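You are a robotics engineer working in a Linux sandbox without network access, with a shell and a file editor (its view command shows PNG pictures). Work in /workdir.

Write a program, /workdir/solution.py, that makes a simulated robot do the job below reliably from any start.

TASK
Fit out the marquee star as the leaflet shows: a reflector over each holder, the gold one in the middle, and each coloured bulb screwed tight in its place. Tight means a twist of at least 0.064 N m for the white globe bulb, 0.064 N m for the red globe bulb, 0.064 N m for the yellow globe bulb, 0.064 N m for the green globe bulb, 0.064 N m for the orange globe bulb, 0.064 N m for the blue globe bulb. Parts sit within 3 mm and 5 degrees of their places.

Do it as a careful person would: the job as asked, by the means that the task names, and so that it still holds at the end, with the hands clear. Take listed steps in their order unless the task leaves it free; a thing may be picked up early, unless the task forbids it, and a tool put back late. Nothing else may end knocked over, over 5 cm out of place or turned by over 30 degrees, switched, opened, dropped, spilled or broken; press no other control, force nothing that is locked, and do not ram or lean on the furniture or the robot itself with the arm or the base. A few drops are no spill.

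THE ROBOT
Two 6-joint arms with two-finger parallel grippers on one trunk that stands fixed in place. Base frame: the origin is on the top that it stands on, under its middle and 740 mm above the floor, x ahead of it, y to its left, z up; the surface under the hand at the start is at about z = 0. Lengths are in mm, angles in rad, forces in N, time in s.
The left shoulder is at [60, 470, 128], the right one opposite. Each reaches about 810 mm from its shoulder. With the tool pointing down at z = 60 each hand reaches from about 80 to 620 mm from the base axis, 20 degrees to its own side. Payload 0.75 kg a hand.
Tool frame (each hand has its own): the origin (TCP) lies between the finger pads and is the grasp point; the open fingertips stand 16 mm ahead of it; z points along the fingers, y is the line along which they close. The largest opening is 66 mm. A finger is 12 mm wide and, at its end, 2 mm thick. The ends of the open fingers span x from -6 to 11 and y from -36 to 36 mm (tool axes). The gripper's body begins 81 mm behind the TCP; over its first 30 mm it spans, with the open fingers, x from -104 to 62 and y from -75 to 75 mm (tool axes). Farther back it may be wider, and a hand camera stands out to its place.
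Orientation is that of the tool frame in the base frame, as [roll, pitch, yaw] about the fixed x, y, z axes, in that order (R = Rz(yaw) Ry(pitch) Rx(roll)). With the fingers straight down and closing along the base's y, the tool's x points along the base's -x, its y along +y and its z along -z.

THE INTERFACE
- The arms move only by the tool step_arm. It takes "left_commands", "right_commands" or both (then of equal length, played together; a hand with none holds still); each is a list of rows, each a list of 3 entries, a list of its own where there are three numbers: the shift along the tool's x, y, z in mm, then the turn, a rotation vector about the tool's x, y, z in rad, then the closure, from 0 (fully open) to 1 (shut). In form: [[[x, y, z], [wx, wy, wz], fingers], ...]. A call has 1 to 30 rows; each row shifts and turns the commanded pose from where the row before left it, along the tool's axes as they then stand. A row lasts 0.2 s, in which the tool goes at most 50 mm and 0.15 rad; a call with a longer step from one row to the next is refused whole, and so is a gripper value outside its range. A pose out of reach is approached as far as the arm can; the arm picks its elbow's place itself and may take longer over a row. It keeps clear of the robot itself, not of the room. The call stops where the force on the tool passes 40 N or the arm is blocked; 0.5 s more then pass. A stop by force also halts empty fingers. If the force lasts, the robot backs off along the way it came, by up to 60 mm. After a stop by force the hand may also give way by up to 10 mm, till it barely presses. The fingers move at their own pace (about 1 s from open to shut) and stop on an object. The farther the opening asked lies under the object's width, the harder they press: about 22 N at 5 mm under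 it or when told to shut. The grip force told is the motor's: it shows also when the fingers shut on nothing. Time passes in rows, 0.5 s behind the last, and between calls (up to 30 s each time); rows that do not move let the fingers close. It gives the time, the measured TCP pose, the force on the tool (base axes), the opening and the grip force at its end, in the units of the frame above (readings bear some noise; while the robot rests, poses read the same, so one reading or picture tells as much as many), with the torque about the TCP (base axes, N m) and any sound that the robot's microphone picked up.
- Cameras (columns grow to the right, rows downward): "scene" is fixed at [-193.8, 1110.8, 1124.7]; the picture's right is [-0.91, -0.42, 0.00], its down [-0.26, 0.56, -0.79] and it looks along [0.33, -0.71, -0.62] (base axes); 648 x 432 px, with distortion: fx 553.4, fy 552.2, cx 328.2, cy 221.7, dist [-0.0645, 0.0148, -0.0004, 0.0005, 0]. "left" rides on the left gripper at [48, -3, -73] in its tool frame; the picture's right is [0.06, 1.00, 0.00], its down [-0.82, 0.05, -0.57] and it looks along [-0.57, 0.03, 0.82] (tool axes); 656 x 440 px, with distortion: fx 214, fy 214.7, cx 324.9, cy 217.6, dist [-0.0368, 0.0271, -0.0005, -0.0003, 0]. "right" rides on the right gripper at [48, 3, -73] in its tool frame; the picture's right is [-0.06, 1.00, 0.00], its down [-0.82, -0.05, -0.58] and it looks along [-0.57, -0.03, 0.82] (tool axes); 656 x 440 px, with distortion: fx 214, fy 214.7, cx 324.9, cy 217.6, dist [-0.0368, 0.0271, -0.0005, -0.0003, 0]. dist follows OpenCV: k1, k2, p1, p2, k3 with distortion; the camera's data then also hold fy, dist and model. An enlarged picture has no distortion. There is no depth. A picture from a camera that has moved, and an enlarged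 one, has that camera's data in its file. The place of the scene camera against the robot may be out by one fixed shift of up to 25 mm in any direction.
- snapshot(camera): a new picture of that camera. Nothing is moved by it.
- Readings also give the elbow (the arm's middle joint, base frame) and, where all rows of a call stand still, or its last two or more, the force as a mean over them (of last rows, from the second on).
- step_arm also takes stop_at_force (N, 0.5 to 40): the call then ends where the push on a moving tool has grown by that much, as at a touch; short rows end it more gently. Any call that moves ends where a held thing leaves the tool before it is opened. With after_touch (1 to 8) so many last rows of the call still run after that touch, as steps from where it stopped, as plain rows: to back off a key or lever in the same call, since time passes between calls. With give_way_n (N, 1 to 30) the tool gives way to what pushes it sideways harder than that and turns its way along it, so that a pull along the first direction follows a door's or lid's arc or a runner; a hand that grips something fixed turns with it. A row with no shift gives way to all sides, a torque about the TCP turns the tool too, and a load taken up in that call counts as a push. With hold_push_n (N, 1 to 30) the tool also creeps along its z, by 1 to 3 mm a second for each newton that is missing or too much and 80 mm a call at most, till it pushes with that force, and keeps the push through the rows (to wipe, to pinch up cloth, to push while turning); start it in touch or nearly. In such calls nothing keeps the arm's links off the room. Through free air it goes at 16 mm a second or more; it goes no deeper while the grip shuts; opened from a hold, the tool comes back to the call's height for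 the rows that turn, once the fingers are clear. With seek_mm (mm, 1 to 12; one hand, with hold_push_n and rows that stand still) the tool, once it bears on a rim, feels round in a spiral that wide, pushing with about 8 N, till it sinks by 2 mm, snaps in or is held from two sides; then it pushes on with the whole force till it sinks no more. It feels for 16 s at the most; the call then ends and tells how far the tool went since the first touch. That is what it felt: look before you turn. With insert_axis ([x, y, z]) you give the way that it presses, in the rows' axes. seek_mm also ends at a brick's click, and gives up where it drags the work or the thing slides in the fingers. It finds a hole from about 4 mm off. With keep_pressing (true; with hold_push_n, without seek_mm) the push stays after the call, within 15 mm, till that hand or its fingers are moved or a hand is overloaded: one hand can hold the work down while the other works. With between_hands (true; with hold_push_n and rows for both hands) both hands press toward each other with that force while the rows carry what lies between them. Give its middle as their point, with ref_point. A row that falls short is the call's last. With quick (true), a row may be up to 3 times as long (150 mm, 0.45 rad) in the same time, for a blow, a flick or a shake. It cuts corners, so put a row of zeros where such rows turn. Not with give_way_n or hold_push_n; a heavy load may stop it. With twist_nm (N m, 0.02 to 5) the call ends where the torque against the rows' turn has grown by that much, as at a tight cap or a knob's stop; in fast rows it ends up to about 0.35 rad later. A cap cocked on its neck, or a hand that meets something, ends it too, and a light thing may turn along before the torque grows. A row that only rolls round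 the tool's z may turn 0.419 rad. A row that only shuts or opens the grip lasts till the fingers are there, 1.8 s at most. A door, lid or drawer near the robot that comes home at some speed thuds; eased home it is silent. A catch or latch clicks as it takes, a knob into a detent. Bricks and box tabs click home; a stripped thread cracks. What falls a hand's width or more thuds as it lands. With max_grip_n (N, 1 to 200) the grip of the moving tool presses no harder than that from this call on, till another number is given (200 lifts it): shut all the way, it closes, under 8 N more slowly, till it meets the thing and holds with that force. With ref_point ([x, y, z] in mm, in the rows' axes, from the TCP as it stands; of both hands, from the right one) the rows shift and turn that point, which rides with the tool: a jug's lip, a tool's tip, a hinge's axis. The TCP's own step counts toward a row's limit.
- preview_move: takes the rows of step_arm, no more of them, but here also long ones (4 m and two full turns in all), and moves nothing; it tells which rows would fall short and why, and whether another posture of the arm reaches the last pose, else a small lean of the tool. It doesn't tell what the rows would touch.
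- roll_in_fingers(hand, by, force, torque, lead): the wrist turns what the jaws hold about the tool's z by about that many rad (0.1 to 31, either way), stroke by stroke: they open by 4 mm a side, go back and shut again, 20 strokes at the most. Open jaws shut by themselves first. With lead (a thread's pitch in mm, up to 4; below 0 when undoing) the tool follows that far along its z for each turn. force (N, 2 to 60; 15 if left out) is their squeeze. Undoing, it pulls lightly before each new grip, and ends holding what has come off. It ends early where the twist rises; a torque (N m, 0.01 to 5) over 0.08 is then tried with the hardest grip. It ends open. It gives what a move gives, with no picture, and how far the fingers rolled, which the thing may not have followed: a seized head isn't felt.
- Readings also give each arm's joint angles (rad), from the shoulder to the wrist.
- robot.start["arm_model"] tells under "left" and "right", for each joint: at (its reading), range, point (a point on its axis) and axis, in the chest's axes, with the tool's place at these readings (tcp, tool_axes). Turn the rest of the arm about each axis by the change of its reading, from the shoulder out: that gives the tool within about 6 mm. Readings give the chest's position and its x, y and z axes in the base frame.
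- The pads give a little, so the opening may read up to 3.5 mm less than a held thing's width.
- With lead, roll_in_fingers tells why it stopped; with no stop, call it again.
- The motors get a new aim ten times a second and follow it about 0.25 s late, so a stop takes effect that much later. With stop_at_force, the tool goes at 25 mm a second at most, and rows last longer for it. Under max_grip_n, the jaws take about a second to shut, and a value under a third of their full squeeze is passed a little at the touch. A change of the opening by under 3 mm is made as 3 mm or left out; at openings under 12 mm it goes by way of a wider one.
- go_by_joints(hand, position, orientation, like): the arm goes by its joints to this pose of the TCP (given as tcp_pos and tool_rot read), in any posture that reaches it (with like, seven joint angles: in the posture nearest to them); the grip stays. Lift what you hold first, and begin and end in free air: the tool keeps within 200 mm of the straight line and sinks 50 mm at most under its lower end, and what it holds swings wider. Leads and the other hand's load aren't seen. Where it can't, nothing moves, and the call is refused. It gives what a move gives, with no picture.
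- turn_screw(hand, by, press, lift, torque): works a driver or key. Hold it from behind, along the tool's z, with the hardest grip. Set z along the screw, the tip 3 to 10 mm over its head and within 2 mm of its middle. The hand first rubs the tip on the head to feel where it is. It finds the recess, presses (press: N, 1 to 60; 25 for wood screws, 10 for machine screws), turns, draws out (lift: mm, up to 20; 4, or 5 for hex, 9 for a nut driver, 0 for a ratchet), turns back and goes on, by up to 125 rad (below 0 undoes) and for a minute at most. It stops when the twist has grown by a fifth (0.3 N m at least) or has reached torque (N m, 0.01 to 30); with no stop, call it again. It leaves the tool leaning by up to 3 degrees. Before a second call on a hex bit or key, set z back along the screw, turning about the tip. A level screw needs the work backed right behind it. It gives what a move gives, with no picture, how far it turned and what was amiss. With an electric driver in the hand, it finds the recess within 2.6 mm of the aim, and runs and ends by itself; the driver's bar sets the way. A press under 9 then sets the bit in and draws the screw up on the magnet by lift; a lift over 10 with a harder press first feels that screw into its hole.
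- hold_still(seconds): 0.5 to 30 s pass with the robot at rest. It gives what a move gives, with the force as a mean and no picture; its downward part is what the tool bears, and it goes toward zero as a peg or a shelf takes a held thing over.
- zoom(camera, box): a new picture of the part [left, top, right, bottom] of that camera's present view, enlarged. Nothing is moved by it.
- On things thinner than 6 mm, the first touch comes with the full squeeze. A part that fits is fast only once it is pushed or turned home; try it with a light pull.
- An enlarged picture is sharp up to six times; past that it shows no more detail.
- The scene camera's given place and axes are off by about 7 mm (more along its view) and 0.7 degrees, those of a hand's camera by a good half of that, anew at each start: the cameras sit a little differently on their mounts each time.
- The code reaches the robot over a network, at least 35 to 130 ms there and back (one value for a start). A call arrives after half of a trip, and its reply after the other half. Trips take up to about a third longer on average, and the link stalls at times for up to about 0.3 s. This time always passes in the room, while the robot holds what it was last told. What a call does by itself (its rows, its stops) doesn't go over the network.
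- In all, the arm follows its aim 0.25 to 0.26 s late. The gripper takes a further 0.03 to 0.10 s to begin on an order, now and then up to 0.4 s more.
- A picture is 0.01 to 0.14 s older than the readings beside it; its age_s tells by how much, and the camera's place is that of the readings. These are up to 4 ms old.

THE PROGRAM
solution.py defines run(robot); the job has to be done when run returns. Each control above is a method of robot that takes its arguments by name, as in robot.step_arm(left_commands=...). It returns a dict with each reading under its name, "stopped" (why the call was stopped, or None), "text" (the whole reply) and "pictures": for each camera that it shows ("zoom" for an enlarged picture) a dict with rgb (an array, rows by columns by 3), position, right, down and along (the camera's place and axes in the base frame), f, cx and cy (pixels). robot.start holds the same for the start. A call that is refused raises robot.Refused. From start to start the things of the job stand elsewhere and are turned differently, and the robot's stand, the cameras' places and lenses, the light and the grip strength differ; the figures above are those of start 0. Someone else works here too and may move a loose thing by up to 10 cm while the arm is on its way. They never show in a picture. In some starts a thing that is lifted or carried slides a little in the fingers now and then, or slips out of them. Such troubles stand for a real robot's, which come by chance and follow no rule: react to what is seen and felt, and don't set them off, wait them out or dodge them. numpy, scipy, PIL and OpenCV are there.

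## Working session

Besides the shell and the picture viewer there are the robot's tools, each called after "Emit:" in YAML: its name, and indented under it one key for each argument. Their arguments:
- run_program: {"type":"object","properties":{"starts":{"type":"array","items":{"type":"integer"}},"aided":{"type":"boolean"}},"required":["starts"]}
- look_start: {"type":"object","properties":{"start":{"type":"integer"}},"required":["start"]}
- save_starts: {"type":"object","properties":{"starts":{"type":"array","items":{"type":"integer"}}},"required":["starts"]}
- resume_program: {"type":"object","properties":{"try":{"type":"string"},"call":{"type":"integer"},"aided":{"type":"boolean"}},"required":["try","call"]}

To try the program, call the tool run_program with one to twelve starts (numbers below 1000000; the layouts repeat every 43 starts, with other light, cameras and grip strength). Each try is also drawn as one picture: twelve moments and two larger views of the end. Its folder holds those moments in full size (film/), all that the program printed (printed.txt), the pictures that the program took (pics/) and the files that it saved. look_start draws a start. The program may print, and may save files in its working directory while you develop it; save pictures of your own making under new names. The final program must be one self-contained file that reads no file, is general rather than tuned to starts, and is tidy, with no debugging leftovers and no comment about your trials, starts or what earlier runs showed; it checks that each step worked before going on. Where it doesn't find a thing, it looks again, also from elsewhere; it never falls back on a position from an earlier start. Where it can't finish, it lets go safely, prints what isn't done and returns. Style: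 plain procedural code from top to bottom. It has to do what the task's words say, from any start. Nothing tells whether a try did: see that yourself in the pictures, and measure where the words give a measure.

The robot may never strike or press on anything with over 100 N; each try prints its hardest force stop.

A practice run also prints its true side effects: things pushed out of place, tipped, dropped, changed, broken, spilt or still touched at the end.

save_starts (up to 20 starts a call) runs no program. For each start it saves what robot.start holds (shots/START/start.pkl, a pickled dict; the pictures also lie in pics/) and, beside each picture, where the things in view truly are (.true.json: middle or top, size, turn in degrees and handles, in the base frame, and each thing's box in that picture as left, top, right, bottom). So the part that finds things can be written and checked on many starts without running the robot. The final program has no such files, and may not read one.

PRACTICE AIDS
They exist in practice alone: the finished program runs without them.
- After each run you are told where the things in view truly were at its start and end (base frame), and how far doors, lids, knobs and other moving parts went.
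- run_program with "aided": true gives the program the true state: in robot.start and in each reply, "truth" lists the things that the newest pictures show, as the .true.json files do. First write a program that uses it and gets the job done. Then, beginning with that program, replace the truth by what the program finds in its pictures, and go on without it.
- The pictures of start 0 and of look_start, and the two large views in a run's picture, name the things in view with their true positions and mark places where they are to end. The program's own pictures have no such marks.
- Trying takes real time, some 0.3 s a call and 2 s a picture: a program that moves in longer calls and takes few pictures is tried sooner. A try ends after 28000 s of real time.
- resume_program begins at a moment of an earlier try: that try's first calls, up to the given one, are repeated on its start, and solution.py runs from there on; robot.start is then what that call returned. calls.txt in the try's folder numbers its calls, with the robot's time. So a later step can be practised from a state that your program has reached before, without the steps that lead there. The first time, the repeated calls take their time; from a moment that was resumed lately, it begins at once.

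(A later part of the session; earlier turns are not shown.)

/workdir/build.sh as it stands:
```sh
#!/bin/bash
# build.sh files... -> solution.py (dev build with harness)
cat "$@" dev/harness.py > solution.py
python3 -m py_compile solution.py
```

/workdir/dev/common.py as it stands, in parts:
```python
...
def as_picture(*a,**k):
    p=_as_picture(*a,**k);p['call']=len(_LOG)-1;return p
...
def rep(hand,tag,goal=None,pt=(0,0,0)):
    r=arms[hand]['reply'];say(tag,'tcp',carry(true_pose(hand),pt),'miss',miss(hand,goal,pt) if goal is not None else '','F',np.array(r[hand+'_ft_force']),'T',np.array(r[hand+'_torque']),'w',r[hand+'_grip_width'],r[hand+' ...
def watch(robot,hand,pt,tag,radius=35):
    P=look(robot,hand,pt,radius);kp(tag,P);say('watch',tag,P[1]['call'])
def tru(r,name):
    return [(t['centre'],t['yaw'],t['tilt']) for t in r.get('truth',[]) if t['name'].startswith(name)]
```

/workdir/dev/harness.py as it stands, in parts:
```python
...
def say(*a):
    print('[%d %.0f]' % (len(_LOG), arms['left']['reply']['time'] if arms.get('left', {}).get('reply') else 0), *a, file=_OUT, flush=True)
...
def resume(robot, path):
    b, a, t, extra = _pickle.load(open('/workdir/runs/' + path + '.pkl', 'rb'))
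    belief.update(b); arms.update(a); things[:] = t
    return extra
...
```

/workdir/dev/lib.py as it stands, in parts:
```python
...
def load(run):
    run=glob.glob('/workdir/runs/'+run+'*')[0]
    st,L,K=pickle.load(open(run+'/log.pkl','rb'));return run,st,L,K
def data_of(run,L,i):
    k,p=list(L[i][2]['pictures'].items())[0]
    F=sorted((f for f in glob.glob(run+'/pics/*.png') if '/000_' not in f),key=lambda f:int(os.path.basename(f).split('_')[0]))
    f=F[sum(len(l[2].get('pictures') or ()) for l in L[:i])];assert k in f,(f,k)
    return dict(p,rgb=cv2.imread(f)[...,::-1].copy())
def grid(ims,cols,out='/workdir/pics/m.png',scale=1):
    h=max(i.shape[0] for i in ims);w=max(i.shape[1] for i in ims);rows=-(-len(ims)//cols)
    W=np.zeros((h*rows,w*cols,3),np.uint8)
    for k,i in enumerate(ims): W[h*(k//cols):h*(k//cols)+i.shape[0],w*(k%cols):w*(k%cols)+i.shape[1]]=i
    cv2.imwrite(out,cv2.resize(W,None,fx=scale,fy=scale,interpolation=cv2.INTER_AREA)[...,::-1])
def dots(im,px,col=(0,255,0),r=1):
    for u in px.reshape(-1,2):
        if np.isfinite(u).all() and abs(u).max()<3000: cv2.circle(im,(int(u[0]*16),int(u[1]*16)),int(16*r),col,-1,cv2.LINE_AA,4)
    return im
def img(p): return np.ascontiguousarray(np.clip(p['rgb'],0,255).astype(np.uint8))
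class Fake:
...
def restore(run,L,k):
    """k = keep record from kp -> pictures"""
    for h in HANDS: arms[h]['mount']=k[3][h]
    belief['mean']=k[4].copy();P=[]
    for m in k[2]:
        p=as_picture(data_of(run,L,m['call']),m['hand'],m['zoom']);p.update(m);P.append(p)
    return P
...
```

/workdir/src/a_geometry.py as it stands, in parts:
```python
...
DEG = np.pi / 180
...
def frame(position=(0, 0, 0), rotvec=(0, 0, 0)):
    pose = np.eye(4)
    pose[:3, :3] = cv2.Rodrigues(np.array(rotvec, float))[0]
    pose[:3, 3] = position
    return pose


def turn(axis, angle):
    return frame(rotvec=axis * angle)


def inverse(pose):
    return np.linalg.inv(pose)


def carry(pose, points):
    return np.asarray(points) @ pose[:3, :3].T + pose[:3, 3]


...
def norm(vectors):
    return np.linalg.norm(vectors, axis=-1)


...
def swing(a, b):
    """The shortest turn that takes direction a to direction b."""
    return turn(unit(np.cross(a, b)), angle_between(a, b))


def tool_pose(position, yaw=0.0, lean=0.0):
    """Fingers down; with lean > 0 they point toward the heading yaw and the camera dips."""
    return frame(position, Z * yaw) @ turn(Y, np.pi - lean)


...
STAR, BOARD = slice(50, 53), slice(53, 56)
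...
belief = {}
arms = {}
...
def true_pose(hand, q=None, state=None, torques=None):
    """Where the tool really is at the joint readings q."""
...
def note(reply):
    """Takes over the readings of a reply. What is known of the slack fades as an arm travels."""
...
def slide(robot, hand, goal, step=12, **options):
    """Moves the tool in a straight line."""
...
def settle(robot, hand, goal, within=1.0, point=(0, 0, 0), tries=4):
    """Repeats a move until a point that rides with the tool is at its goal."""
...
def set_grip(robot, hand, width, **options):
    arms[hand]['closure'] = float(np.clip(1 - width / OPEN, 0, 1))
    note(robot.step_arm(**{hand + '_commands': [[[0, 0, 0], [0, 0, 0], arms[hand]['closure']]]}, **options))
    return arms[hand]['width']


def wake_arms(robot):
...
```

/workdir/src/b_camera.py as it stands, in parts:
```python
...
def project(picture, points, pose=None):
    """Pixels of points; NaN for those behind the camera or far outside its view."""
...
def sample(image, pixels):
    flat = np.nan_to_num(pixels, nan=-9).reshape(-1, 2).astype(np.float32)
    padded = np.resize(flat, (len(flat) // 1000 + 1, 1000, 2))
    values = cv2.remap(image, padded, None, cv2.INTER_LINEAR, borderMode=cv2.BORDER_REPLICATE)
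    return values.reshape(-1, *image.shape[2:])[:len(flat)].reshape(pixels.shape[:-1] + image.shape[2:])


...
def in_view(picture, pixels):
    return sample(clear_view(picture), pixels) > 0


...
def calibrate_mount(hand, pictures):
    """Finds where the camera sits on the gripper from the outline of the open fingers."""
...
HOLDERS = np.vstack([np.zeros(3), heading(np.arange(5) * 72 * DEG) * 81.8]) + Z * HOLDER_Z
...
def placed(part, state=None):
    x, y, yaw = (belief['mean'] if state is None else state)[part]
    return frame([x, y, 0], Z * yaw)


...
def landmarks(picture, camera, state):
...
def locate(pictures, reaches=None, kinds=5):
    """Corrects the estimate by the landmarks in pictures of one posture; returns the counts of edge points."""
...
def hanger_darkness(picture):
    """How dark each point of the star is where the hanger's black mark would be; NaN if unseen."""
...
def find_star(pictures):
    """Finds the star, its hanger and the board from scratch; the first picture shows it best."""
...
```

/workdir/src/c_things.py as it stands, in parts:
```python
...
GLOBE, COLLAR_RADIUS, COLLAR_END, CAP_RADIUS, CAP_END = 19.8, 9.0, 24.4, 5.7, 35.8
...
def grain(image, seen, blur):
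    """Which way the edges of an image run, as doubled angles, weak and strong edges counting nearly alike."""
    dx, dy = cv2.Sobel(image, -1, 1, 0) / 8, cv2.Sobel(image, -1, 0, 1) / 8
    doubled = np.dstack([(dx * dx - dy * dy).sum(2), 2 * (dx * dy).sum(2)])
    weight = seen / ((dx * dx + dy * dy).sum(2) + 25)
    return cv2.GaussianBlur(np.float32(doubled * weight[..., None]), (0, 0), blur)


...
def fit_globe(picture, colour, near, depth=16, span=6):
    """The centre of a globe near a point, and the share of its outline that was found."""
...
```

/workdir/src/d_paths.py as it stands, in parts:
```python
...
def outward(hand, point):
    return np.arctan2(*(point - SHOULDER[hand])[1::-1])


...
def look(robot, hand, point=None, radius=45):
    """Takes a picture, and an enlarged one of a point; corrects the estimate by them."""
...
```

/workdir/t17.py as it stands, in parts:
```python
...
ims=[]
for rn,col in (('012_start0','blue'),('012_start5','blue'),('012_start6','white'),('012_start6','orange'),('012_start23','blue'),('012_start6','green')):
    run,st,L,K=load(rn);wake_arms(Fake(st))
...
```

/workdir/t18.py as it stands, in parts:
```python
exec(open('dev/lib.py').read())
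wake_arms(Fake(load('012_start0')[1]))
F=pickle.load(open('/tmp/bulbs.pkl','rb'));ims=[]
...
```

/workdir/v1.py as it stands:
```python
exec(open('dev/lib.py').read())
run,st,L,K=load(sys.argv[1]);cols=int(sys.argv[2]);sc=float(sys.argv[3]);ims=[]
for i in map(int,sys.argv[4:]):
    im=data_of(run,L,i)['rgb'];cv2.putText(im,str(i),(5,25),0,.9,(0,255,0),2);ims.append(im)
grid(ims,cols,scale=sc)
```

```bash
cd /workdir; cat runs/014_start17/out.txt | cut -c1-170 | sed 's/\.0,/,/g; s/\.0\]/]/g'
```

```text
[1 258] -2.500 q6 -0.401 T -0.04 w 58.0 0.1 [([351, -48, 68], -53, 0)] [([376, -48, 32], -90, 0)] []
[1 258] F 2
[3 262] 0.000 q6 -0.412 T -0.03 w 38.4 4.3 [([351, -48, 68], -53, 0)] [([376, -48, 32], -90, 0)] []
[4 263] 0.010 q6 -0.410 T 0.04 w 38.2 3.4 [([351, -48, 68], -53, 0)] [([376, -48, 32], -90, 0)] []
[5 264] 0.010 q6 -0.400 T 0.06 w 38.4 4.2 [([351, -48, 68], -53, 0)] [([376, -48, 32], -90, 0)] []
[6 266] 0.010 q6 -0.389 T 0.08 w 38.4 3.9 [([351, -48, 68], -53, 0)] [([376, -48, 32], -90, 0)] []
[7 267] 0.020 q6 -0.368 T 0.08 w 38.2 3.9 [([351, -48, 68], -53, 0)] [([376, -48, 32], -90, 0)] []
[8 269] 0.020 q6 -0.347 T 0.03 w 38.2 3.4 [([351, -48, 68], -53, 0)] [([376, -48, 32], -90, 0)] []
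[9 270] 0.030 q6 -0.319 T 0.12 w 38.2 2.9 [([351, -48, 68], -53, 0)] [([376, -48, 32], -90, 0)] []
[10 272] 0.050 q6 -0.269 T 0.11 w 38.2 2.9 [([351, -48, 68], -53, 0)] [([376, -48, 32], -90, 0)] []
[11 273] 0.050 q6 -0.215 T 0.12 w 38.6 3.1 [([351, -48, 68], -53, 0)] [([376, -48, 32], -90, 0)] []
[12 274] 0.100 q6 -0.115 T 0.07 w 38.8 2.9 [([351, -48, 68], -53, 0)] [([376, -48, 32], -90, 0)] []
[13 276] 0.100 q6 -0.019 T 0.04 w 38.8 2.0 [([351, -48, 68], -53, 0)] [([376, -48, 32], -90, 0)] []
[14 277] 0.100 q6 0.087 T 0.02 w 38.4 1.9 [([351, -48, 68], -53, 0)] [([376, -48, 32], -90, 0)] []
[15 278] 0.200 q6 0.279 T 0.07 w 38.8 2.4 [([351, -48, 68], -53, 0)] [([376, -48, 32], -90, 0)] []
[16 280] -0.020 q6 0.276 T -0.05 w 38.8 3.2 [([351, -48, 68], -53, 0)] [([376, -48, 32], -90, 0)] []
[18 282] 0.000 q6 0.276 T 0.01 w 54.7 0.1 [([351, -48, 68], -53, 0)] [([376, -48, 32], -90, 0)] []
[19 284] -0.500 q6 -0.223 T -0.02 w 54.7 0.0 [([351, -48, 68], -53, 0)] [([376, -48, 32], -90, 0)] []
[19 284] F 4
[21 288] 0.000 q6 -0.229 T 0.03 w 38.2 3.9 [([351, -48, 68], -53, 0)] [([376, -48, 32], -90, 0)] []
[22 289] 0.010 q6 -0.227 T 0.09 w 38.2 3.6 [([351, -48, 68], -53, 0)] [([376, -48, 32], -90, 0)] []
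[23 291] 0.010 q6 -0.218 T 0.17 w 38.4 4.0 [([351, -48, 68], -53, 0)] [([376, -48, 32], -90, 0)] []
[24 292] 0.010 q6 -0.213 T 0.1 w 38.4 4.2 [([351, -48, 68], -53, 0)] [([376, -48, 32], -90, 0)] []
[25 293] 0.020 q6 -0.188 T 0.16 w 38.4 4.0 [([351, -48, 68], -53, 0)] [([376, -48, 32], -90, 0)] []
[26 295] 0.020 q6 -0.173 T 0.11 w 38.4 4.3 [([351, -48, 68], -53, 0)] [([376, -48, 32], -90, 0)] []
[27 296] 0.030 q6 -0.141 T 0.12 w 38.6 5.7 [([351, -48, 68], -53, 0)] [([376, -48, 32], -90, 0)] []
[28 297] 0.050 q6 -0.089 T 0.16 w 38.6 4.7 [([351, -48, 68], -53, 0)] [([376, -48, 32], -90, 0)] []
[29 299] 0.050 q6 -0.045 T 0.13 w 38.4 5.1 [([351, -48, 68], -53, 0)] [([376, -48, 32], -90, 0)] []
[30 300] 0.100 q6 0.061 T 0.08 w 38.2 3.6 [([351, -48, 68], -53, 0)] [([376, -48, 32], -90, 0)] []
[31 302] 0.100 q6 0.157 T 0.16 w 38.2 4.3 [([351, -48, 68], -53, 0)] [([376, -48, 32], -90, 0)] []
[32 303] 0.100 q6 0.257 T 0.14 w 38.6 5.0 [([351, -48, 68], -53, 0)] [([376, -48, 32], -90, 0)] []
[33 305] 0.200 q6 0.466 T 0.07 w 38.2 2.7 [([351, -48, 68], -53, 0)] [([376, -48, 32], -90, 0)] []
[34 306] -0.020 q6 0.463 T -0.09 w 38.2 2.4 [([351, -48, 68], -53, 0)] [([376, -48, 32], -90, 0)] []
[36 308] 0.000 q6 0.457 T -0.03 w 55.3 0.2 [([351, -48, 68], -53, 0)] [([376, -48, 32], -90, 0)] []
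[37 310] -0.500 q6 -0.047 T 0.0 w 55.3 0.0 [([351, -48, 68], -53, 0)] [([376, -48, 32], -90, 0)] []
[37 310] F 8
[39 313] 0.000 q6 -0.047 T 0.0 w 38.2 8.0 [([351, -48, 68], -53, 0)] [([376, -48, 32], -90, 0)] []
[40 314] 0.010 q6 -0.047 T 0.08 w 38.2 8.2 [([351, -48, 68], -53, 0)] [([376, -48, 32], -90, 0)] []
[41 316] 0.010 q6 -0.044 T 0.16 w 38.2 9.1 [([351, -48, 68], -53, 0)] [([376, -48, 32], -90, 0)] []
[42 317] 0.010 q6 -0.033 T 0.18 w 38.2 8.1 [([351, -48, 68], -53, 0)] [([376, -48, 32], -90, 0)] []
[43 319] 0.020 q6 -0.012 T 0.16 w 38.1 7.8 [([351, -48, 68], -53, 0)] [([376, -48, 32], -90, 0)] []
[44 320] 0.020 q6 0.009 T 0.18 w 38.1 7.6 [([351, -48, 68], -53, 0)] [([376, -48, 32], -90, 0)] []
[45 321] 0.030 q6 0.038 T 0.18 w 38.1 8.0 [([351, -48, 68], -53, 0)] [([376, -48, 32], -90, 0)] []
[46 323] 0.050 q6 0.082 T 0.19 w 37.9 7.4 [([351, -48, 68], -53, 0)] [([376, -48, 32], -90, 0)] []
[47 324] 0.050 q6 0.129 T 0.24 w 38.1 7.4 [([351, -48, 68], -53, 0)] [([376, -48, 32], -90, 0)] []
[48 326] 0.100 q6 0.229 T 0.27 w 38.2 8.5 [([351, -48, 68], -53, 0)] [([376, -48, 32], -90, 0)] []
[49 327] 0.100 q6 0.330 T 0.23 w 38.2 8.2 [([351, -48, 68], -53, 0)] [([376, -48, 32], -90, 0)] []
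[50 328] 0.100 q6 0.431 T 0.16 w 38.1 7.3 [([351, -48, 68], -53, 0)] [([376, -48, 32], -90, 0)] []
[51 330] 0.200 q6 0.630 T 0.23 w 38.2 8.4 [([351, -48, 68], -53, 0)] [([376, -48, 32], -90, 0)] []
[52 331] -0.020 q6 0.630 T 0.04 w 38.2 8.5 [([351, -48, 68], -53, 0)] [([376, -48, 32], -90, 0)] []
[54 333] 0.000 q6 0.630 T -0.02 w 55.3 0.1 [([351, -48, 68], -53, 0)] [([376, -48, 32], -90, 0)] []
[55 335] -0.500 q6 0.129 T -0.03 w 55.3 0.0 [([351, -48, 68], -53, 0)] [([376, -48, 32], -90, 0)] []
[55 335] F 16
[57 338] 0.000 q6 0.131 T -0.07 w 37.7 15.4 [([351, -48, 68], -53, 0)] [([376, -48, 32], -90, 0)] []
[58 339] 0.010 q6 0.131 T 0.04 w 37.7 14.9 [([351, -48, 68], -53, 0)] [([376, -48, 32], -90, 0)] []
[59 340] 0.010 q6 0.133 T 0.21 w 37.7 14.9 [([351, -48, 68], -53, 0)] [([376, -48, 32], -90, 0)] []
[60 342] 0.010 q6 0.134 T 0.32 w 37.7 15.4 [([351, -48, 68], -53, 0)] [([376, -48, 32], -90, 0)] []
[61 343] 0.020 q6 0.143 T 0.53 w 37.7 14.9 [([351, -48, 68], -53, 0)] [([376, -48, 32], -90, 0)] []
[62 344] 0.020 q6 0.164 T 0.53 w 37.7 15.2 [([351, -48, 68], -53, 0)] [([376, -48, 32], -90, 0)] []
[63 346] 0.030 q6 0.195 T 0.45 w 37.7 15.6 [([351, -48, 68], -53, 0)] [([376, -48, 32], -90, 0)] []
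[64 347] 0.050 q6 0.251 T 0.47 w 38.1 16.0 [([351, -48, 68], -53, 0)] [([376, -48, 32], -90, 0)] []
[65 349] 0.050 q6 0.297 T 0.38 w 38.1 16.0 [([351, -48, 68], -53, 0)] [([376, -48, 32], -90, 0)] []
[66 350] 0.100 q6 0.410 T 0.28 w 37.7 15.8 [([351, -48, 68], -53, 0)] [([376, -48, 32], -90, 0)] []
[67 351] 0.100 q6 0.497 T 0.46 w 37.6 14.5 [([351, -48, 68], -53, 0)] [([376, -48, 32], -90, 0)] []
[68 353] 0.100 q6 0.595 T 0.48 w 37.9 16.2 [([351, -48, 68], -53, 0)] [([376, -48, 32], -90, 0)] []
[69 354] 0.200 q6 0.808 T 0.27 w 37.7 13.5 [([351, -48, 68], -53, 0)] [([376, -48, 32], -90, 0)] []
[70 356] -0.020 q6 0.808 T 0.03 w 37.7 16.3 [([351, -48, 68], -53, 0)] [([376, -48, 32], -90, 0)] []
[72 358] 0.000 q6 0.808 T 0.0 w 54.7 0.0 [([351, -48, 68], -53, 0)] [([376, -48, 32], -90, 0)] []
[73 359] -0.500 q6 0.312 T -0.01 w 54.7 0.1 [([351, -48, 68], -53, 0)] [([376, -48, 32], -90, 0)] []
[73 359] F 200
[75 362] 0.000 q6 0.312 T -0.01 w 37.7 33.6 [([352, -48, 68], -53, 0)] [([376, -48, 32], -90, 0)] []
[76 364] 0.010 q6 0.312 T 0.08 w 37.7 33.7 [([352, -48, 68], -53, 0)] [([376, -48, 32], -90, 0)] []
[77 365] 0.010 q6 0.314 T 0.24 w 37.7 33.2 [([351, -48, 68], -53, 0)] [([376, -48, 32], -90, 0)] []
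[78 366] 0.010 q6 0.314 T 0.33 w 37.7 32.9 [([351, -48, 68], -53, 0)] [([376, -48, 32], -90, 0)] []
[79 368] 0.020 q6 0.316 T 0.56 w 37.7 33.3 [([351, -48, 68], -53, 0)] [([376, -48, 32], -90, 0)] []
[80 369] 0.020 q6 0.321 T 0.81 w 37.7 32.8 [([351, -48, 68], -53, 0)] [([376, -48, 32], -90, 0)] []
[81 371] 0.030 q6 0.349 T 0.81 w 37.6 32.7 [([351, -48, 68], -53, 0)] [([376, -48, 32], -90, 0)] []
[82 372] 0.050 q6 0.419 T 0.57 w 37.6 31.8 [([351, -48, 68], -53, 0)] [([376, -48, 32], -90, 0)] []
[83 373] 0.050 q6 0.456 T 0.72 w 37.2 31.9 [([351, -48, 68], -53, 0)] [([376, -48, 32], -90, 0)] []
[84 375] 0.100 q6 0.538 T 1.0 w 37.4 31.6 [([351, -48, 68], -53, 0)] [([376, -48, 32], -90, 0)] []
[85 376] 0.100 q6 0.644 T 0.94 w 37.7 32.9 [([351, -48, 68], -53, 0)] [([376, -48, 32], -90, 0)] []
[86 378] 0.100 q6 0.757 T 0.73 w 37.6 32.7 [([351, -48, 68], -53, 0)] [([376, -48, 32], -90, 0)] []
[87 379] 0.200 q6 0.937 T 1.0 w 37.4 32.2 [([351, -48, 68], -53, 0)] [([376, -48, 32], -90, 0)] []
[88 380] -0.020 q6 0.937 T 0.75 w 37.4 32.5 [([351, -48, 68], -53, 0)] [([376, -48, 32], -90, 0)] []
[90 382] 0.000 q6 0.983 T 0.0 w 55.4 0.1 [([351, -48, 68], -53, 0)] [([376, -48, 32], -90, 0)] []
[91 384] -0.500 q6 0.492 T 0.0 w 55.4 0.1 [([351, -48, 68], -53, 0)] [([376, -48, 32], -90, 0)] []
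[93 388] 0.300 q6 0.738 T 0.79 w 37.7 33.2 [([351, -48, 68], -53, 0)] [([376, -48, 32], -90, 0)] []
[94 389] 0.300 q6 1.028 T 0.91 w 37.7 33.2 [([351, -48, 68], -53, 0)] [([376, -48, 32], -90, 0)] []
[95 391] 0.300 q6 1.326 T 0.93 w 37.2 32.8 [([351, -48, 68], -53, 0)] [([376, -48, 32], -90, 0)] []
[96 393] 0.300 q6 1.648 T 0.49 w 36.6 30.2 [([352, -48, 68], -54, 0)] [([376, -49, 32], -91, 0)] []
[97 395] 0.300 q6 1.932 T 0.73 w 34.2 29.3 [([353, -53, 68], -56, 0)] [([377, -54, 32], -93, 0)] []
[98 396] 0.300 q6 2.267 T 0.29 w 28.7 26.8 [([353, -60, 68], -59, 0)] [([377, -63, 32], -96, 0)] []
[99 396] STOPPED step_arm stopped in row 5 (right hand): the held thing left the tool; the commanded pose is now the measured one
[99 398] 0.300 q6 2.585 T -0.01 w 0.0 23.7 [([349, -68, 68], -53, 0)] [([373, -71, 32], -97, 0)] []
[100 400] 0.300 q6 2.871 T 0.06 w 0.0 24.3 [([349, -68, 68], -53, 0)] [([373, -71, 32], -97, 0)] []
```

```bash
cd /workdir; cat > dev/e5.py <<'EOF'

def run(robot):
    resume(robot,'013_start17/cp_bulb');note(robot.start);h='right';t=arms[h]['held'];H=carry(placed(STAR),HOLDERS)
    def st(tag): say(tag,tru(arms[h]['reply'],'white'),tru(arms[h]['reply'],'marquee star')[:1],'w',arms[h]['width'],arms[h]['reply']['right_ft_force'],[(k,v) for k,v in arms[h]['reply'].items() if not k.startswith(('left','right','chest','text','truth','time','pict','stop'))])
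    def globe():
        P=look(robot,h,carry(true_pose(h),Z*3),30)
        c,sh=fit_globe(P[1],'white',carry(true_pose(h),Z*3),4,4);return c
    for tilt,off,deep in ((0,0,4),(0,1.5,5),(4,0,5),(8,0,5),(0,2.5,5),(13,0,5),(0,3.5,5)):
        say('--- tilt',tilt,'off',off)
        pt=carry(t['grip'],-Z*CAP_END);H=carry(placed(STAR),HOLDERS)
        def goal(z):
            lean=tool_pose(H[0],outward(h,H[0]),0)@t['grip']
            r=turn(X,tilt*DEG)@swing(lean[:3,2],Z)@lean;r[:3,3]=H[0]+Z*z+X*off+r[:3,2]*CAP_END
            return r@inverse(t['grip'])
        slide(robot,h,goal(3));look(robot,h);settle(robot,h,goal(3),.7,pt);rep(h,'hover',goal(3),pt);st('hover')
        slide(robot,h,goal(-deep),learn=False);rep(h,'down',goal(-deep),pt);st('down');watch(robot,'left',H[0]+Z*15,'down')
        set_grip(robot,h,52);st('open');note(robot.hold_still(seconds=2));st('wait');watch(robot,'left',H[0]+Z*15,'open')
        c=globe();say('globe',c-H[0])
        if norm((c-H[0])[:2])>12: break
        g=tool_pose(c,outward(h,H[0]),0)@frame(-Z*2);settle(robot,h,g,.8);set_grip(robot,h,0,max_grip_n=8);st('grip')
        c=globe();t['pose']=frame(c)@swing(Z,c-(H[0]-Z*2));t['grip']=inverse(true_pose(h))@t['pose']
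        slide(robot,h,frame(Z*12)@true_pose(h),learn=False);st('lift')
EOF
./build.sh src/*.py dev/common.py dev/e5.py
```

```text
(no output)
```

Emit:
resume_program:
  try: "013_start17"
  call: 93
  aided: true

```text
start 17: the program ran to its end; ended at 161 s after 105 calls; force stops 2, the hardest at 53 N; side effects: none; picture: runs/015_start17/film.png
truly, at the start (base frame, mm): gold reflector middle [374.0, 273.0, 20.0], turned -90.0 degrees; silver reflector middle [469.0, 273.0, 20.0], turned -90.0 degrees; silver reflector middle [279.0, 168.0, 20.0], turned -90.0 degrees; silver reflector middle [374.0, 168.0, 20.0], turned -90.0 degrees; silver reflector middle [495.0, 154.0, 20.0], turned 7.0 degrees; silver reflector middle [279.0, 273.0, 20.0], turned -90.0 degrees; white globe bulb middle [374.0, -367.0, 42.0], turned -90.0 degrees; red globe bulb middle [374.0, -262.0, 42.0], turned -90.0 degrees; yellow globe bulb middle [469.0, -367.0, 42.0], turned -90.0 degrees; green globe bulb middle [469.0, -262.0, 42.0], turned -90.0 degrees; orange globe bulb middle [279.0, -262.0, 42.0], turned -90.0 degrees; blue globe bulb middle [409.0, -439.0, 19.0], turned -92.0 degrees; marquee star middle [376.0, -47.0, 32.0], turned -90.0 degrees; black project board middle [374.0, -47.0, 13.0], turned -90.0 degrees; marquee star leaflet middle [648.0, -86.0, 133.0], turned -91.0 degrees
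truly, at the end (base frame, mm): gold reflector middle [352.0, -47.0, 45.0], turned -118.0 degrees; silver reflector middle [469.0, 273.0, 20.0], turned -90.0 degrees; silver reflector middle [374.0, 168.0, 20.0], turned -90.0 degrees; silver reflector middle [495.0, 154.0, 20.0], turned 7.0 degrees; silver reflector middle [279.0, 273.0, 20.0], turned -90.0 degrees; white globe bulb middle [408.0, 2.0, 53.0], turned 118.0 degrees; red globe bulb middle [374.0, -262.0, 42.0], turned -90.0 degrees; yellow globe bulb middle [469.0, -367.0, 42.0], turned -90.0 degrees; green globe bulb middle [469.0, -262.0, 42.0], turned -90.0 degrees; orange globe bulb middle [274.0, -268.0, 44.0], turned -86.0 degrees; blue globe bulb middle [409.0, -439.0, 19.0], turned -92.0 degrees; marquee star middle [376.0, -47.0, 32.0], turned -90.0 degrees; black project board middle [374.0, -47.0, 13.0], turned -90.0 degrees; marquee star leaflet middle [648.0, -86.0, 133.0], turned -91.0 degrees
```

```bash
cd /workdir; cat runs/015_start17/out.txt | cut -c1-170 | sed 's/\.0,/,/g; s/\.0\]/]/g'
```

```text
[0 85] --- tilt 0 off 0
[3 86] hover tcp [357.57 -44.86  54.8 ] miss [ 0.65 -0.25 -0.1 ] F [-5.1 -7.7 -2.5] T [ 0.13 -0.13  0.02] w 38.1 6.9 
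[3 86] hover [([351, -47, 81], -53, 1)] [([376, -47, 32], -90, 0)] w 38.1 [-5.1, -7.7, -2.5] []
[4 87] down tcp [358.08 -45.03  49.24] miss [ 0.13 -0.08 -1.54] F [1.2 1.2 8.6] T [-0.19  0.11 -0.01] w 38.2 6.7 
[4 87] down [([352, -47, 75], -52, 0)] [([376, -47, 32], -90, 0)] w 38.2 [1.2, 1.2, 8.6] []
[6 87] watch down 5
[7 89] open [([352, -47, 75], -52, 0)] [([376, -47, 32], -90, 0)] w 52.0 [2.1, 2.2, 0.4] []
[8 92] wait [([352, -47, 75], -52, 0)] [([376, -47, 32], -90, 0)] w 52.0 [1.1, 2, 1.2] []
[10 92] watch open 9
[12 92] globe [ 0.   -0.14 32.6 ]
[13 94] grip [([352, -47, 75], -52, 0)] [([376, -47, 32], -90, 0)] w 38.1 [-3.5, -4.4, 0.2] []
[16 96] lift [([351, -48, 84], -52, 1)] [([376, -47, 32], -90, 0)] w 38.1 [-0.1, 1.1, -3.6] []
[16 96] --- tilt 0 off 1.5
[19 97] hover tcp [359.34 -45.21  54.2 ] miss [0.32 0.07 0.5 ] F [-6.  -8.7 -1.1] T [ 0.14 -0.04 -0.01] w 38.1 8.6 
[19 97] hover [([353, -47, 81], -52, 0)] [([376, -47, 32], -90, 0)] w 38.1 [-6, -8.7, -1.1] []
[20 98] down tcp [359.75 -42.92  49.57] miss [-0.1  -2.23 -2.87] F [ 0.6  2.  11. ] T [-0.22  0.08 -0.02] w 38.1 8.3 
[20 98] down [([352, -47, 75], -51, 0)] [([376, -47, 32], -90, 0)] w 38.1 [0.6, 2, 11] []
[22 98] watch down 21
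[23 99] open [([352, -47, 75], -51, 0)] [([376, -47, 32], -90, 0)] w 52.0 [0.8, 1.1, 2.6] []
[24 102] wait [([352, -47, 75], -51, 0)] [([376, -47, 32], -90, 0)] w 52.0 [0.3, 0.1, 2.3] []
[26 102] watch open 25
[28 102] globe [ 0.07 -0.13 32.99]
[31 106] grip [([352, -47, 76], -51, 0)] [([376, -47, 32], -90, 0)] w 38.1 [1.9, 1.8, 0.8] []
[34 107] lift [([352, -48, 87], -51, 0)] [([376, -47, 32], -90, 0)] w 38.1 [0.1, -0.3, -3.7] []
[34 107] --- tilt 4 off 0
[37 109] hover tcp [358.09 -45.03  55.94] miss [ 0.05 -0.08 -1.24] F [2.8 3.7 0.8] T [-0.14  0.08  0.02] w 38.1 8.5 
[37 109] hover [([352, -49, 82], -51, 4)] [([376, -47, 32], -90, 0)] w 38.1 [2.8, 3.7, 0.8] []
[38 109] down tcp [356.82 -43.4   50.19] miss [ 1.31 -1.71 -3.49] F [0.7 2.6 6.6] T [-0.09  0.1  -0.06] w 36.9 4.8 
[38 109] down [([353, -46, 79], -42, 8)] [([376, -47, 32], -90, 0)] w 36.9 [0.7, 2.6, 6.6] []
[40 109] watch down 39
[41 111] open [([408, 9, 53], 149, 68)] [([376, -47, 32], -90, 0)] w 51.9 [1, 1.7, 2.7] []
[42 113] wait [([408, 2, 53], 118, 68)] [([376, -47, 32], -90, 0)] w 51.9 [0.1, 0.8, 1.3] []
[44 113] watch open 43
[46 113] globe [-5.26 -6.84 23.31]
[51 120] grip [([408, 2, 53], 118, 68)] [([376, -47, 32], -90, 0)] w 0.0 [1.6, 1.3, -0.9] []
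[54 122] lift [([408, 2, 53], 118, 68)] [([376, -47, 32], -90, 0)] w 0.0 [0.1, -0.3, -3.6] []
[54 122] --- tilt 8 off 0
[58 124] hover tcp [357.82 -45.13  54.57] miss [ 0.37 -0.05  0.13] F [ 4.8  7.5 -0.2] T [-0.02  0.05  0.03] w 0.0 18.8 
[58 124] hover [([408, 2, 53], 118, 68)] [([376, -47, 32], -90, 0)] w 0.0 [4.8, 7.5, -0.2] []
[59 125] down tcp [358.24 -45.89  46.88] miss [-0.05  0.71 -0.18] F [0.  0.  2.1] T [-0.06  0.06 -0.03] w 0.0 18.5 
[59 125] down [([408, 2, 53], 118, 68)] [([376, -47, 32], -90, 0)] w 0.0 [0, 0, 2.1] []
[61 125] watch down 60
[62 127] open [([408, 2, 53], 118, 68)] [([376, -47, 32], -90, 0)] w 52.2 [0.6, 0.5, 2.6] []
[63 129] wait [([408, 2, 53], 118, 68)] [([376, -47, 32], -90, 0)] w 52.2 [0, 0.6, 1.8] []
[65 129] watch open 64
[67 129] globe [-4.18 -5.86 17.6 ]
[70 135] grip [([408, 2, 53], 118, 68)] [([376, -47, 32], -90, 0)] w 0.0 [-0.9, -2.4, 0.1] []
[73 136] lift [([408, 2, 53], 118, 68)] [([376, -47, 32], -90, 0)] w 0.0 [0, -0.3, -3] []
[73 136] --- tilt 0 off 2.5
[76 138] hover tcp [360.4  -44.83  53.93] miss [ 0.33 -0.41  0.77] F [-4.5 -7.5 -1.4] T [ 0.09 -0.09  0.  ] w 0.0 14.0 
[76 138] hover [([408, 2, 53], 118, 68)] [([376, -47, 32], -90, 0)] w 0.0 [-4.5, -7.5, -1.4] []
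[77 139] down tcp [360.47 -45.67  47.26] miss [ 0.26  0.42 -0.56] F [5.9 9.9 1.3] T [-0.18  0.09  0.01] w 0.0 13.9 
[77 139] down [([408, 2, 53], 118, 68)] [([376, -47, 32], -90, 0)] w 0.0 [5.9, 9.9, 1.3] []
[79 139] watch down 78
[80 142] open [([408, 2, 53], 118, 68)] [([376, -47, 32], -90, 0)] w 52.4 [1, 1.8, 0.4] []
[81 144] wait [([408, 2, 53], 118, 68)] [([376, -47, 32], -90, 0)] w 52.4 [1.5, -0.4, 1] []
[83 144] watch open 82
[85 144] globe [-5.07  1.02 28.16]
[88 150] grip [([408, 2, 53], 118, 68)] [([376, -47, 32], -90, 0)] w 0.0 [-3.9, -5.9, -1.1] []
[91 151] lift [([408, 2, 53], 118, 68)] [([376, -47, 32], -90, 0)] w 0.0 [0.2, -0.9, -3.7] []
[91 151] --- tilt 13 off 0
[96 155] hover tcp [357.93 -45.64  54.13] miss [0.38 0.46 0.57] F [3.2 1.8 2. ] T [-0.09  0.12  0.06] w 0.0 14.1 
[96 155] hover [([408, 2, 53], 118, 68)] [([376, -47, 32], -90, 0)] w 0.0 [3.2, 1.8, 2] []
[97 156] down tcp [358.62 -43.14  46.08] miss [-0.3  -2.04  0.62] F [0.1 0.7 2.7] T [-0.1   0.1   0.07] w 0.0 14.7 
[97 156] down [([408, 2, 53], 118, 68)] [([376, -47, 32], -90, 0)] w 0.0 [0.1, 0.7, 2.7] []
[99 156] watch down 98
[100 158] open [([408, 2, 53], 118, 68)] [([376, -47, 32], -90, 0)] w 52.5 [0.5, -0.5, 2.1] []
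[101 160] wait [([408, 2, 53], 118, 68)] [([376, -47, 32], -90, 0)] w 52.5 [-0.4, -0.8, 1.5] []
[103 160] watch open 102
[105 160] globe [ -4.83 -13.71  25.41]
```

```bash
cd /workdir; ls runs/015_start17/pics | head -20 | tr '\n' ' '; python3 v1.py 015_start17 3 .7 5 21 39 9 25 43
```

```text
107_zoom.json 107_zoom.png 109_right.json 109_right.png 112_left.json 112_left.png 113_zoom.json 113_zoom.png 117_left.json 117_left.png 118_zoom.json 118_zoom.png 119_right.json 119_right.png 120_zoom.json 120_zoom.png 122_right.json 122_right.png 123_zoom.json 123_zoom.png Traceback (most recent call last):
  File "/workdir/v1.py", line 4, in <module>
    im=data_of(run,L,i)['rgb'];cv2.putText(im,str(i),(5,25),0,.9,(0,255,0),2);ims.append(im)
       ~~~~~~~^^^^^^^^^
  File "<string>", line 10, in data_of
AssertionError: ('/workdir/runs/015_start17/pics/112_left.png', 'zoom')
```

View /workdir/pics/m.png

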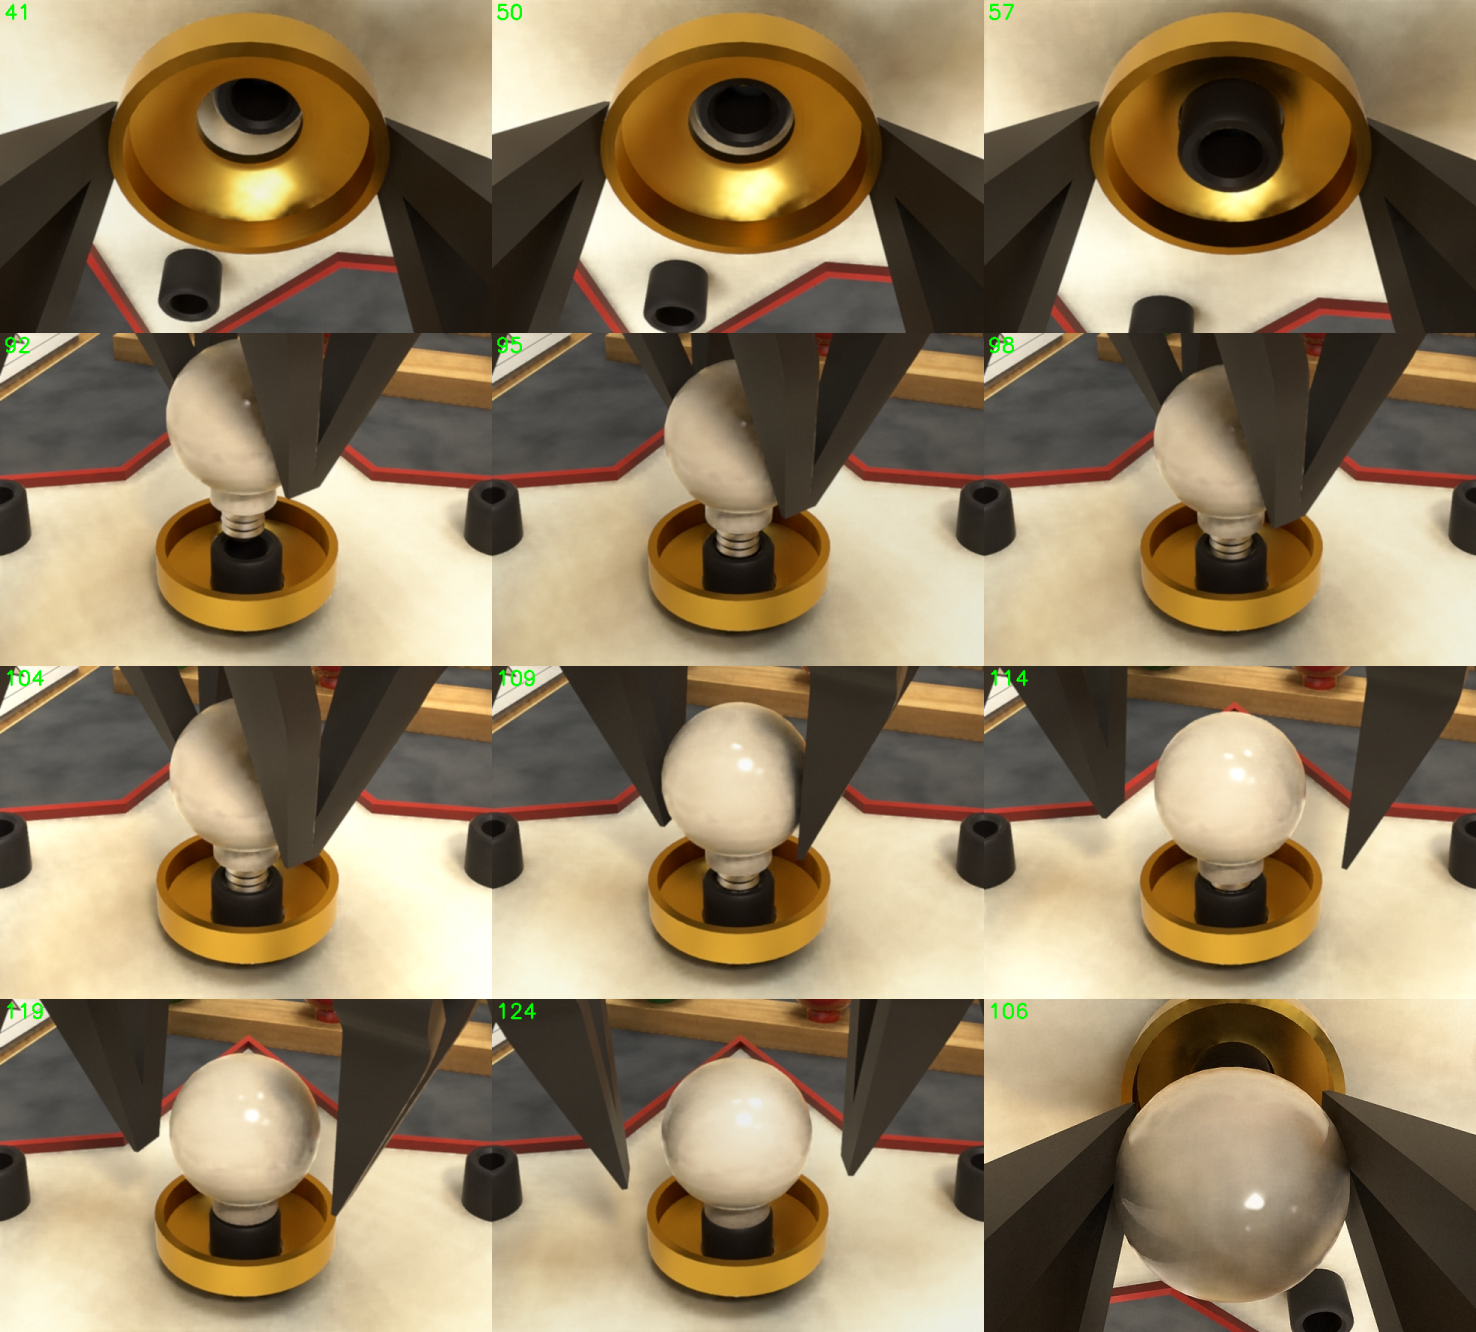

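```bash
cd /workdir; python3 - <<'EOF'
s=open('dev/lib.py').read()
s=s.replace("f=F[sum(len(l[2].get('pictures') or ()) for l in L[:i])]","f=F[-sum(len(l[2].get('pictures') or ()) for l in L[i:])]")
open('dev/lib.py','w').write(s)
EOF
python3 v1.py 015_start17 3 .6 5 21 39 9 25 43
```

```text
(no output)
```

View /workdir/pics/m.png

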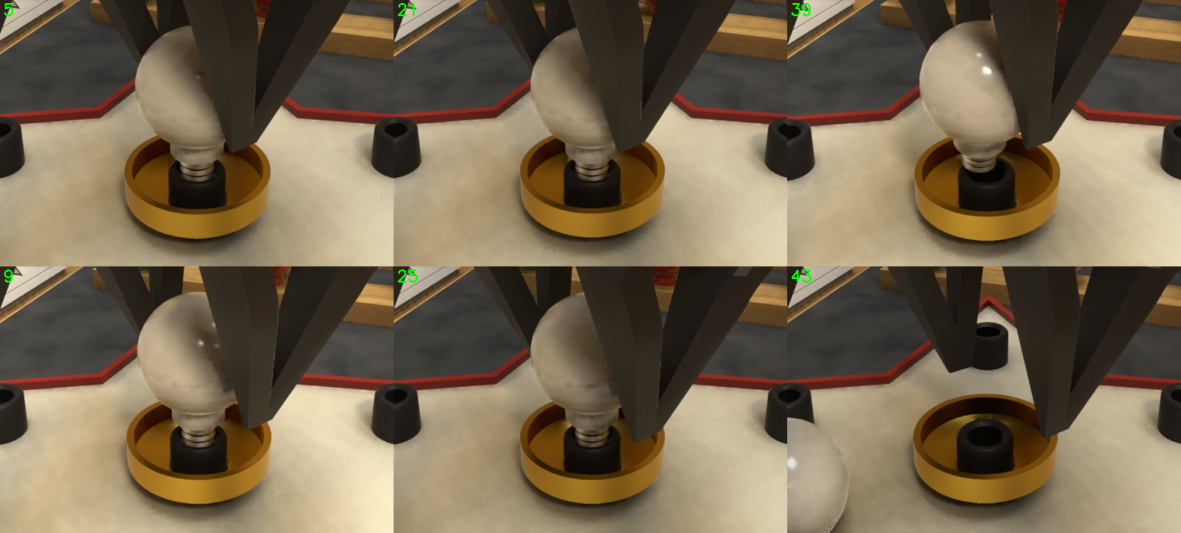

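```bash
cd /workdir; cat > t19.py <<'EOF'
exec(open('dev/lib.py').read())
ims=[]
for rn in ('012_start0','012_start5','012_start6','012_start23'):
    run,st,L,K=load(rn);wake_arms(Fake(st))
    P=restore(run,L,K[0]);T=[k[7] for k in K if k[1]=='thing' and k[6]=='reflector']
    cell=1.5;corner=np.array([100,60.]);shape=(360,260)
    ground=np.dstack([*(np.mgrid[:shape[0],:shape[1]]*cell+corner[:,None,None]),np.full(shape,22.)])
    u=np.mgrid[-22:23,-22:23]*cell;r=np.hypot(*u);a=np.arctan2(u[0],u[1]);w=((r>7)&(r<27))/np.maximum(r,1);w/=w.sum()
    tot=0;cnt=0
    for p in P:
        px=project(p,ground);im=sample(p['rgb'],px);seen=in_view(p,px)
        g=grain(im,seen,0.8)
        s=cv2.filter2D(g[...,0],-1,np.float32(w*np.cos(2*a)))+cv2.filter2D(g[...,1],-1,np.float32(w*np.sin(2*a)))
        cover=cv2.filter2D(np.float32(seen),-1,np.float32(w))
        steep=(p['pose'][2,3]/norm(ground-p['pose'][:3,3]))**4
        tot=tot+s*steep;cnt=cnt+cover*steep
    sc=tot/(cnt+.1);pk=np.argwhere((sc==ndimage.maximum_filter(sc,25))&(sc>.03));pk=sorted(pk,key=lambda k:-sc[tuple(k)])[:11]
    print(rn,[('%.2f'%sc[tuple(k)],int(min(norm((t-ground[tuple(k)])[:2]) for t in T))) for k in pk])
    ims+=[np.uint8(im),np.uint8(np.clip(sc*600,0,255))[...,None].repeat(3,2)]
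grid(ims,4)
EOF
python3 t19.py
```

```text
012_start0 [('0.69', 5), ('0.58', 6), ('0.45', 4), ('0.45', 5), ('0.36', 3), ('0.26', 6), ('0.23', 156), ('0.22', 116), ('0.21', 148), ('0.19', 88), ('0.18', 113)]
012_start5 [('0.70', 8), ('0.66', 10), ('0.59', 12), ('0.58', 13), ('0.43', 16), ('0.20', 120), ('0.20', 106), ('0.19', 150), ('0.17', 66), ('0.17', 109), ('0.17', 82)]
012_start6 [('0.67', 5), ('0.63', 7), ('0.61', 5), ('0.52', 6), ('0.49', 8), ('0.19', 72), ('0.19', 91), ('0.18', 86), ('0.18', 125), ('0.17', 177), ('0.17', 53)]
012_start23 [('0.64', 3), ('0.62', 2), ('0.57', 1), ('0.57', 3), ('0.44', 2), ('0.42', 5), ('0.20', 96), ('0.20', 129), ('0.19', 160), ('0.17', 82), ('0.17', 119)]
```

View /workdir/pics/m.png

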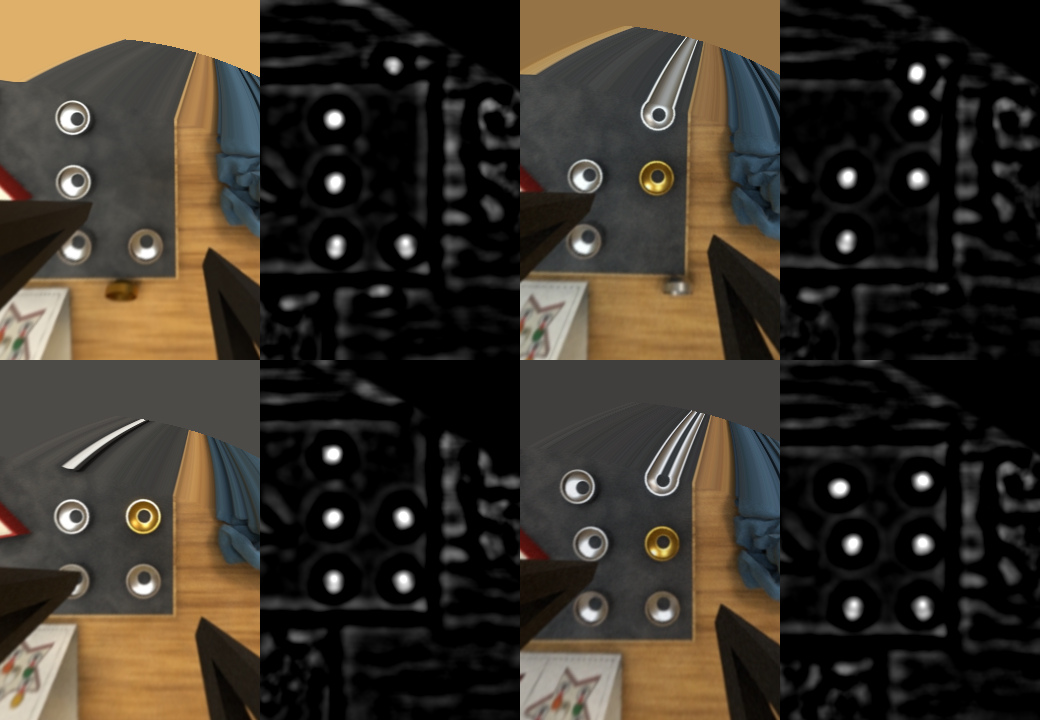

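```bash
cd /workdir; cat > t20.py <<'EOF'
exec(open('dev/lib.py').read())
A=np.array([[*st['left_tcp_pos'],*st['right_tcp_pos']] for st in (pickle.load(open('shots/%d/start.pkl'%s,'rb')) for s in range(30))]);print(A.min(0),A.max(0))
run,st,L,K=load('012_start14');wake_arms(Fake(st));P=[]
for i,l in enumerate(L[:14]):
    if l[0]=='snapshot': note(L[i-1][2]);P.append(as_picture(data_of(run,L,i),'left'))
print(calibrate_mount('left',P))
for p in P: p['pose']=true_pose('left',p['q'])@arms['left']['mount']
print(find_star(P),belief['mean'][50:],hanger_darkness(P[0]),locate([P[0]],None,1))
im=img(P[0]);dots(im,landmarks(P[0],P[0]['pose'],belief['mean'])[0][2]);grid([im,img(P[1])],2)
EOF
python3 t20.py
```

```text
[ 284.3   46.6  229.9  280.3 -252.7  231.2] [ 351.1  133.4  280.3  364.6 -145.6  318.5]
True
False [356.51 -47.55   0.05   0.     0.     0.  ] [  nan -5.28 -5.4  -5.47 -5.41] [[145 146]]
```

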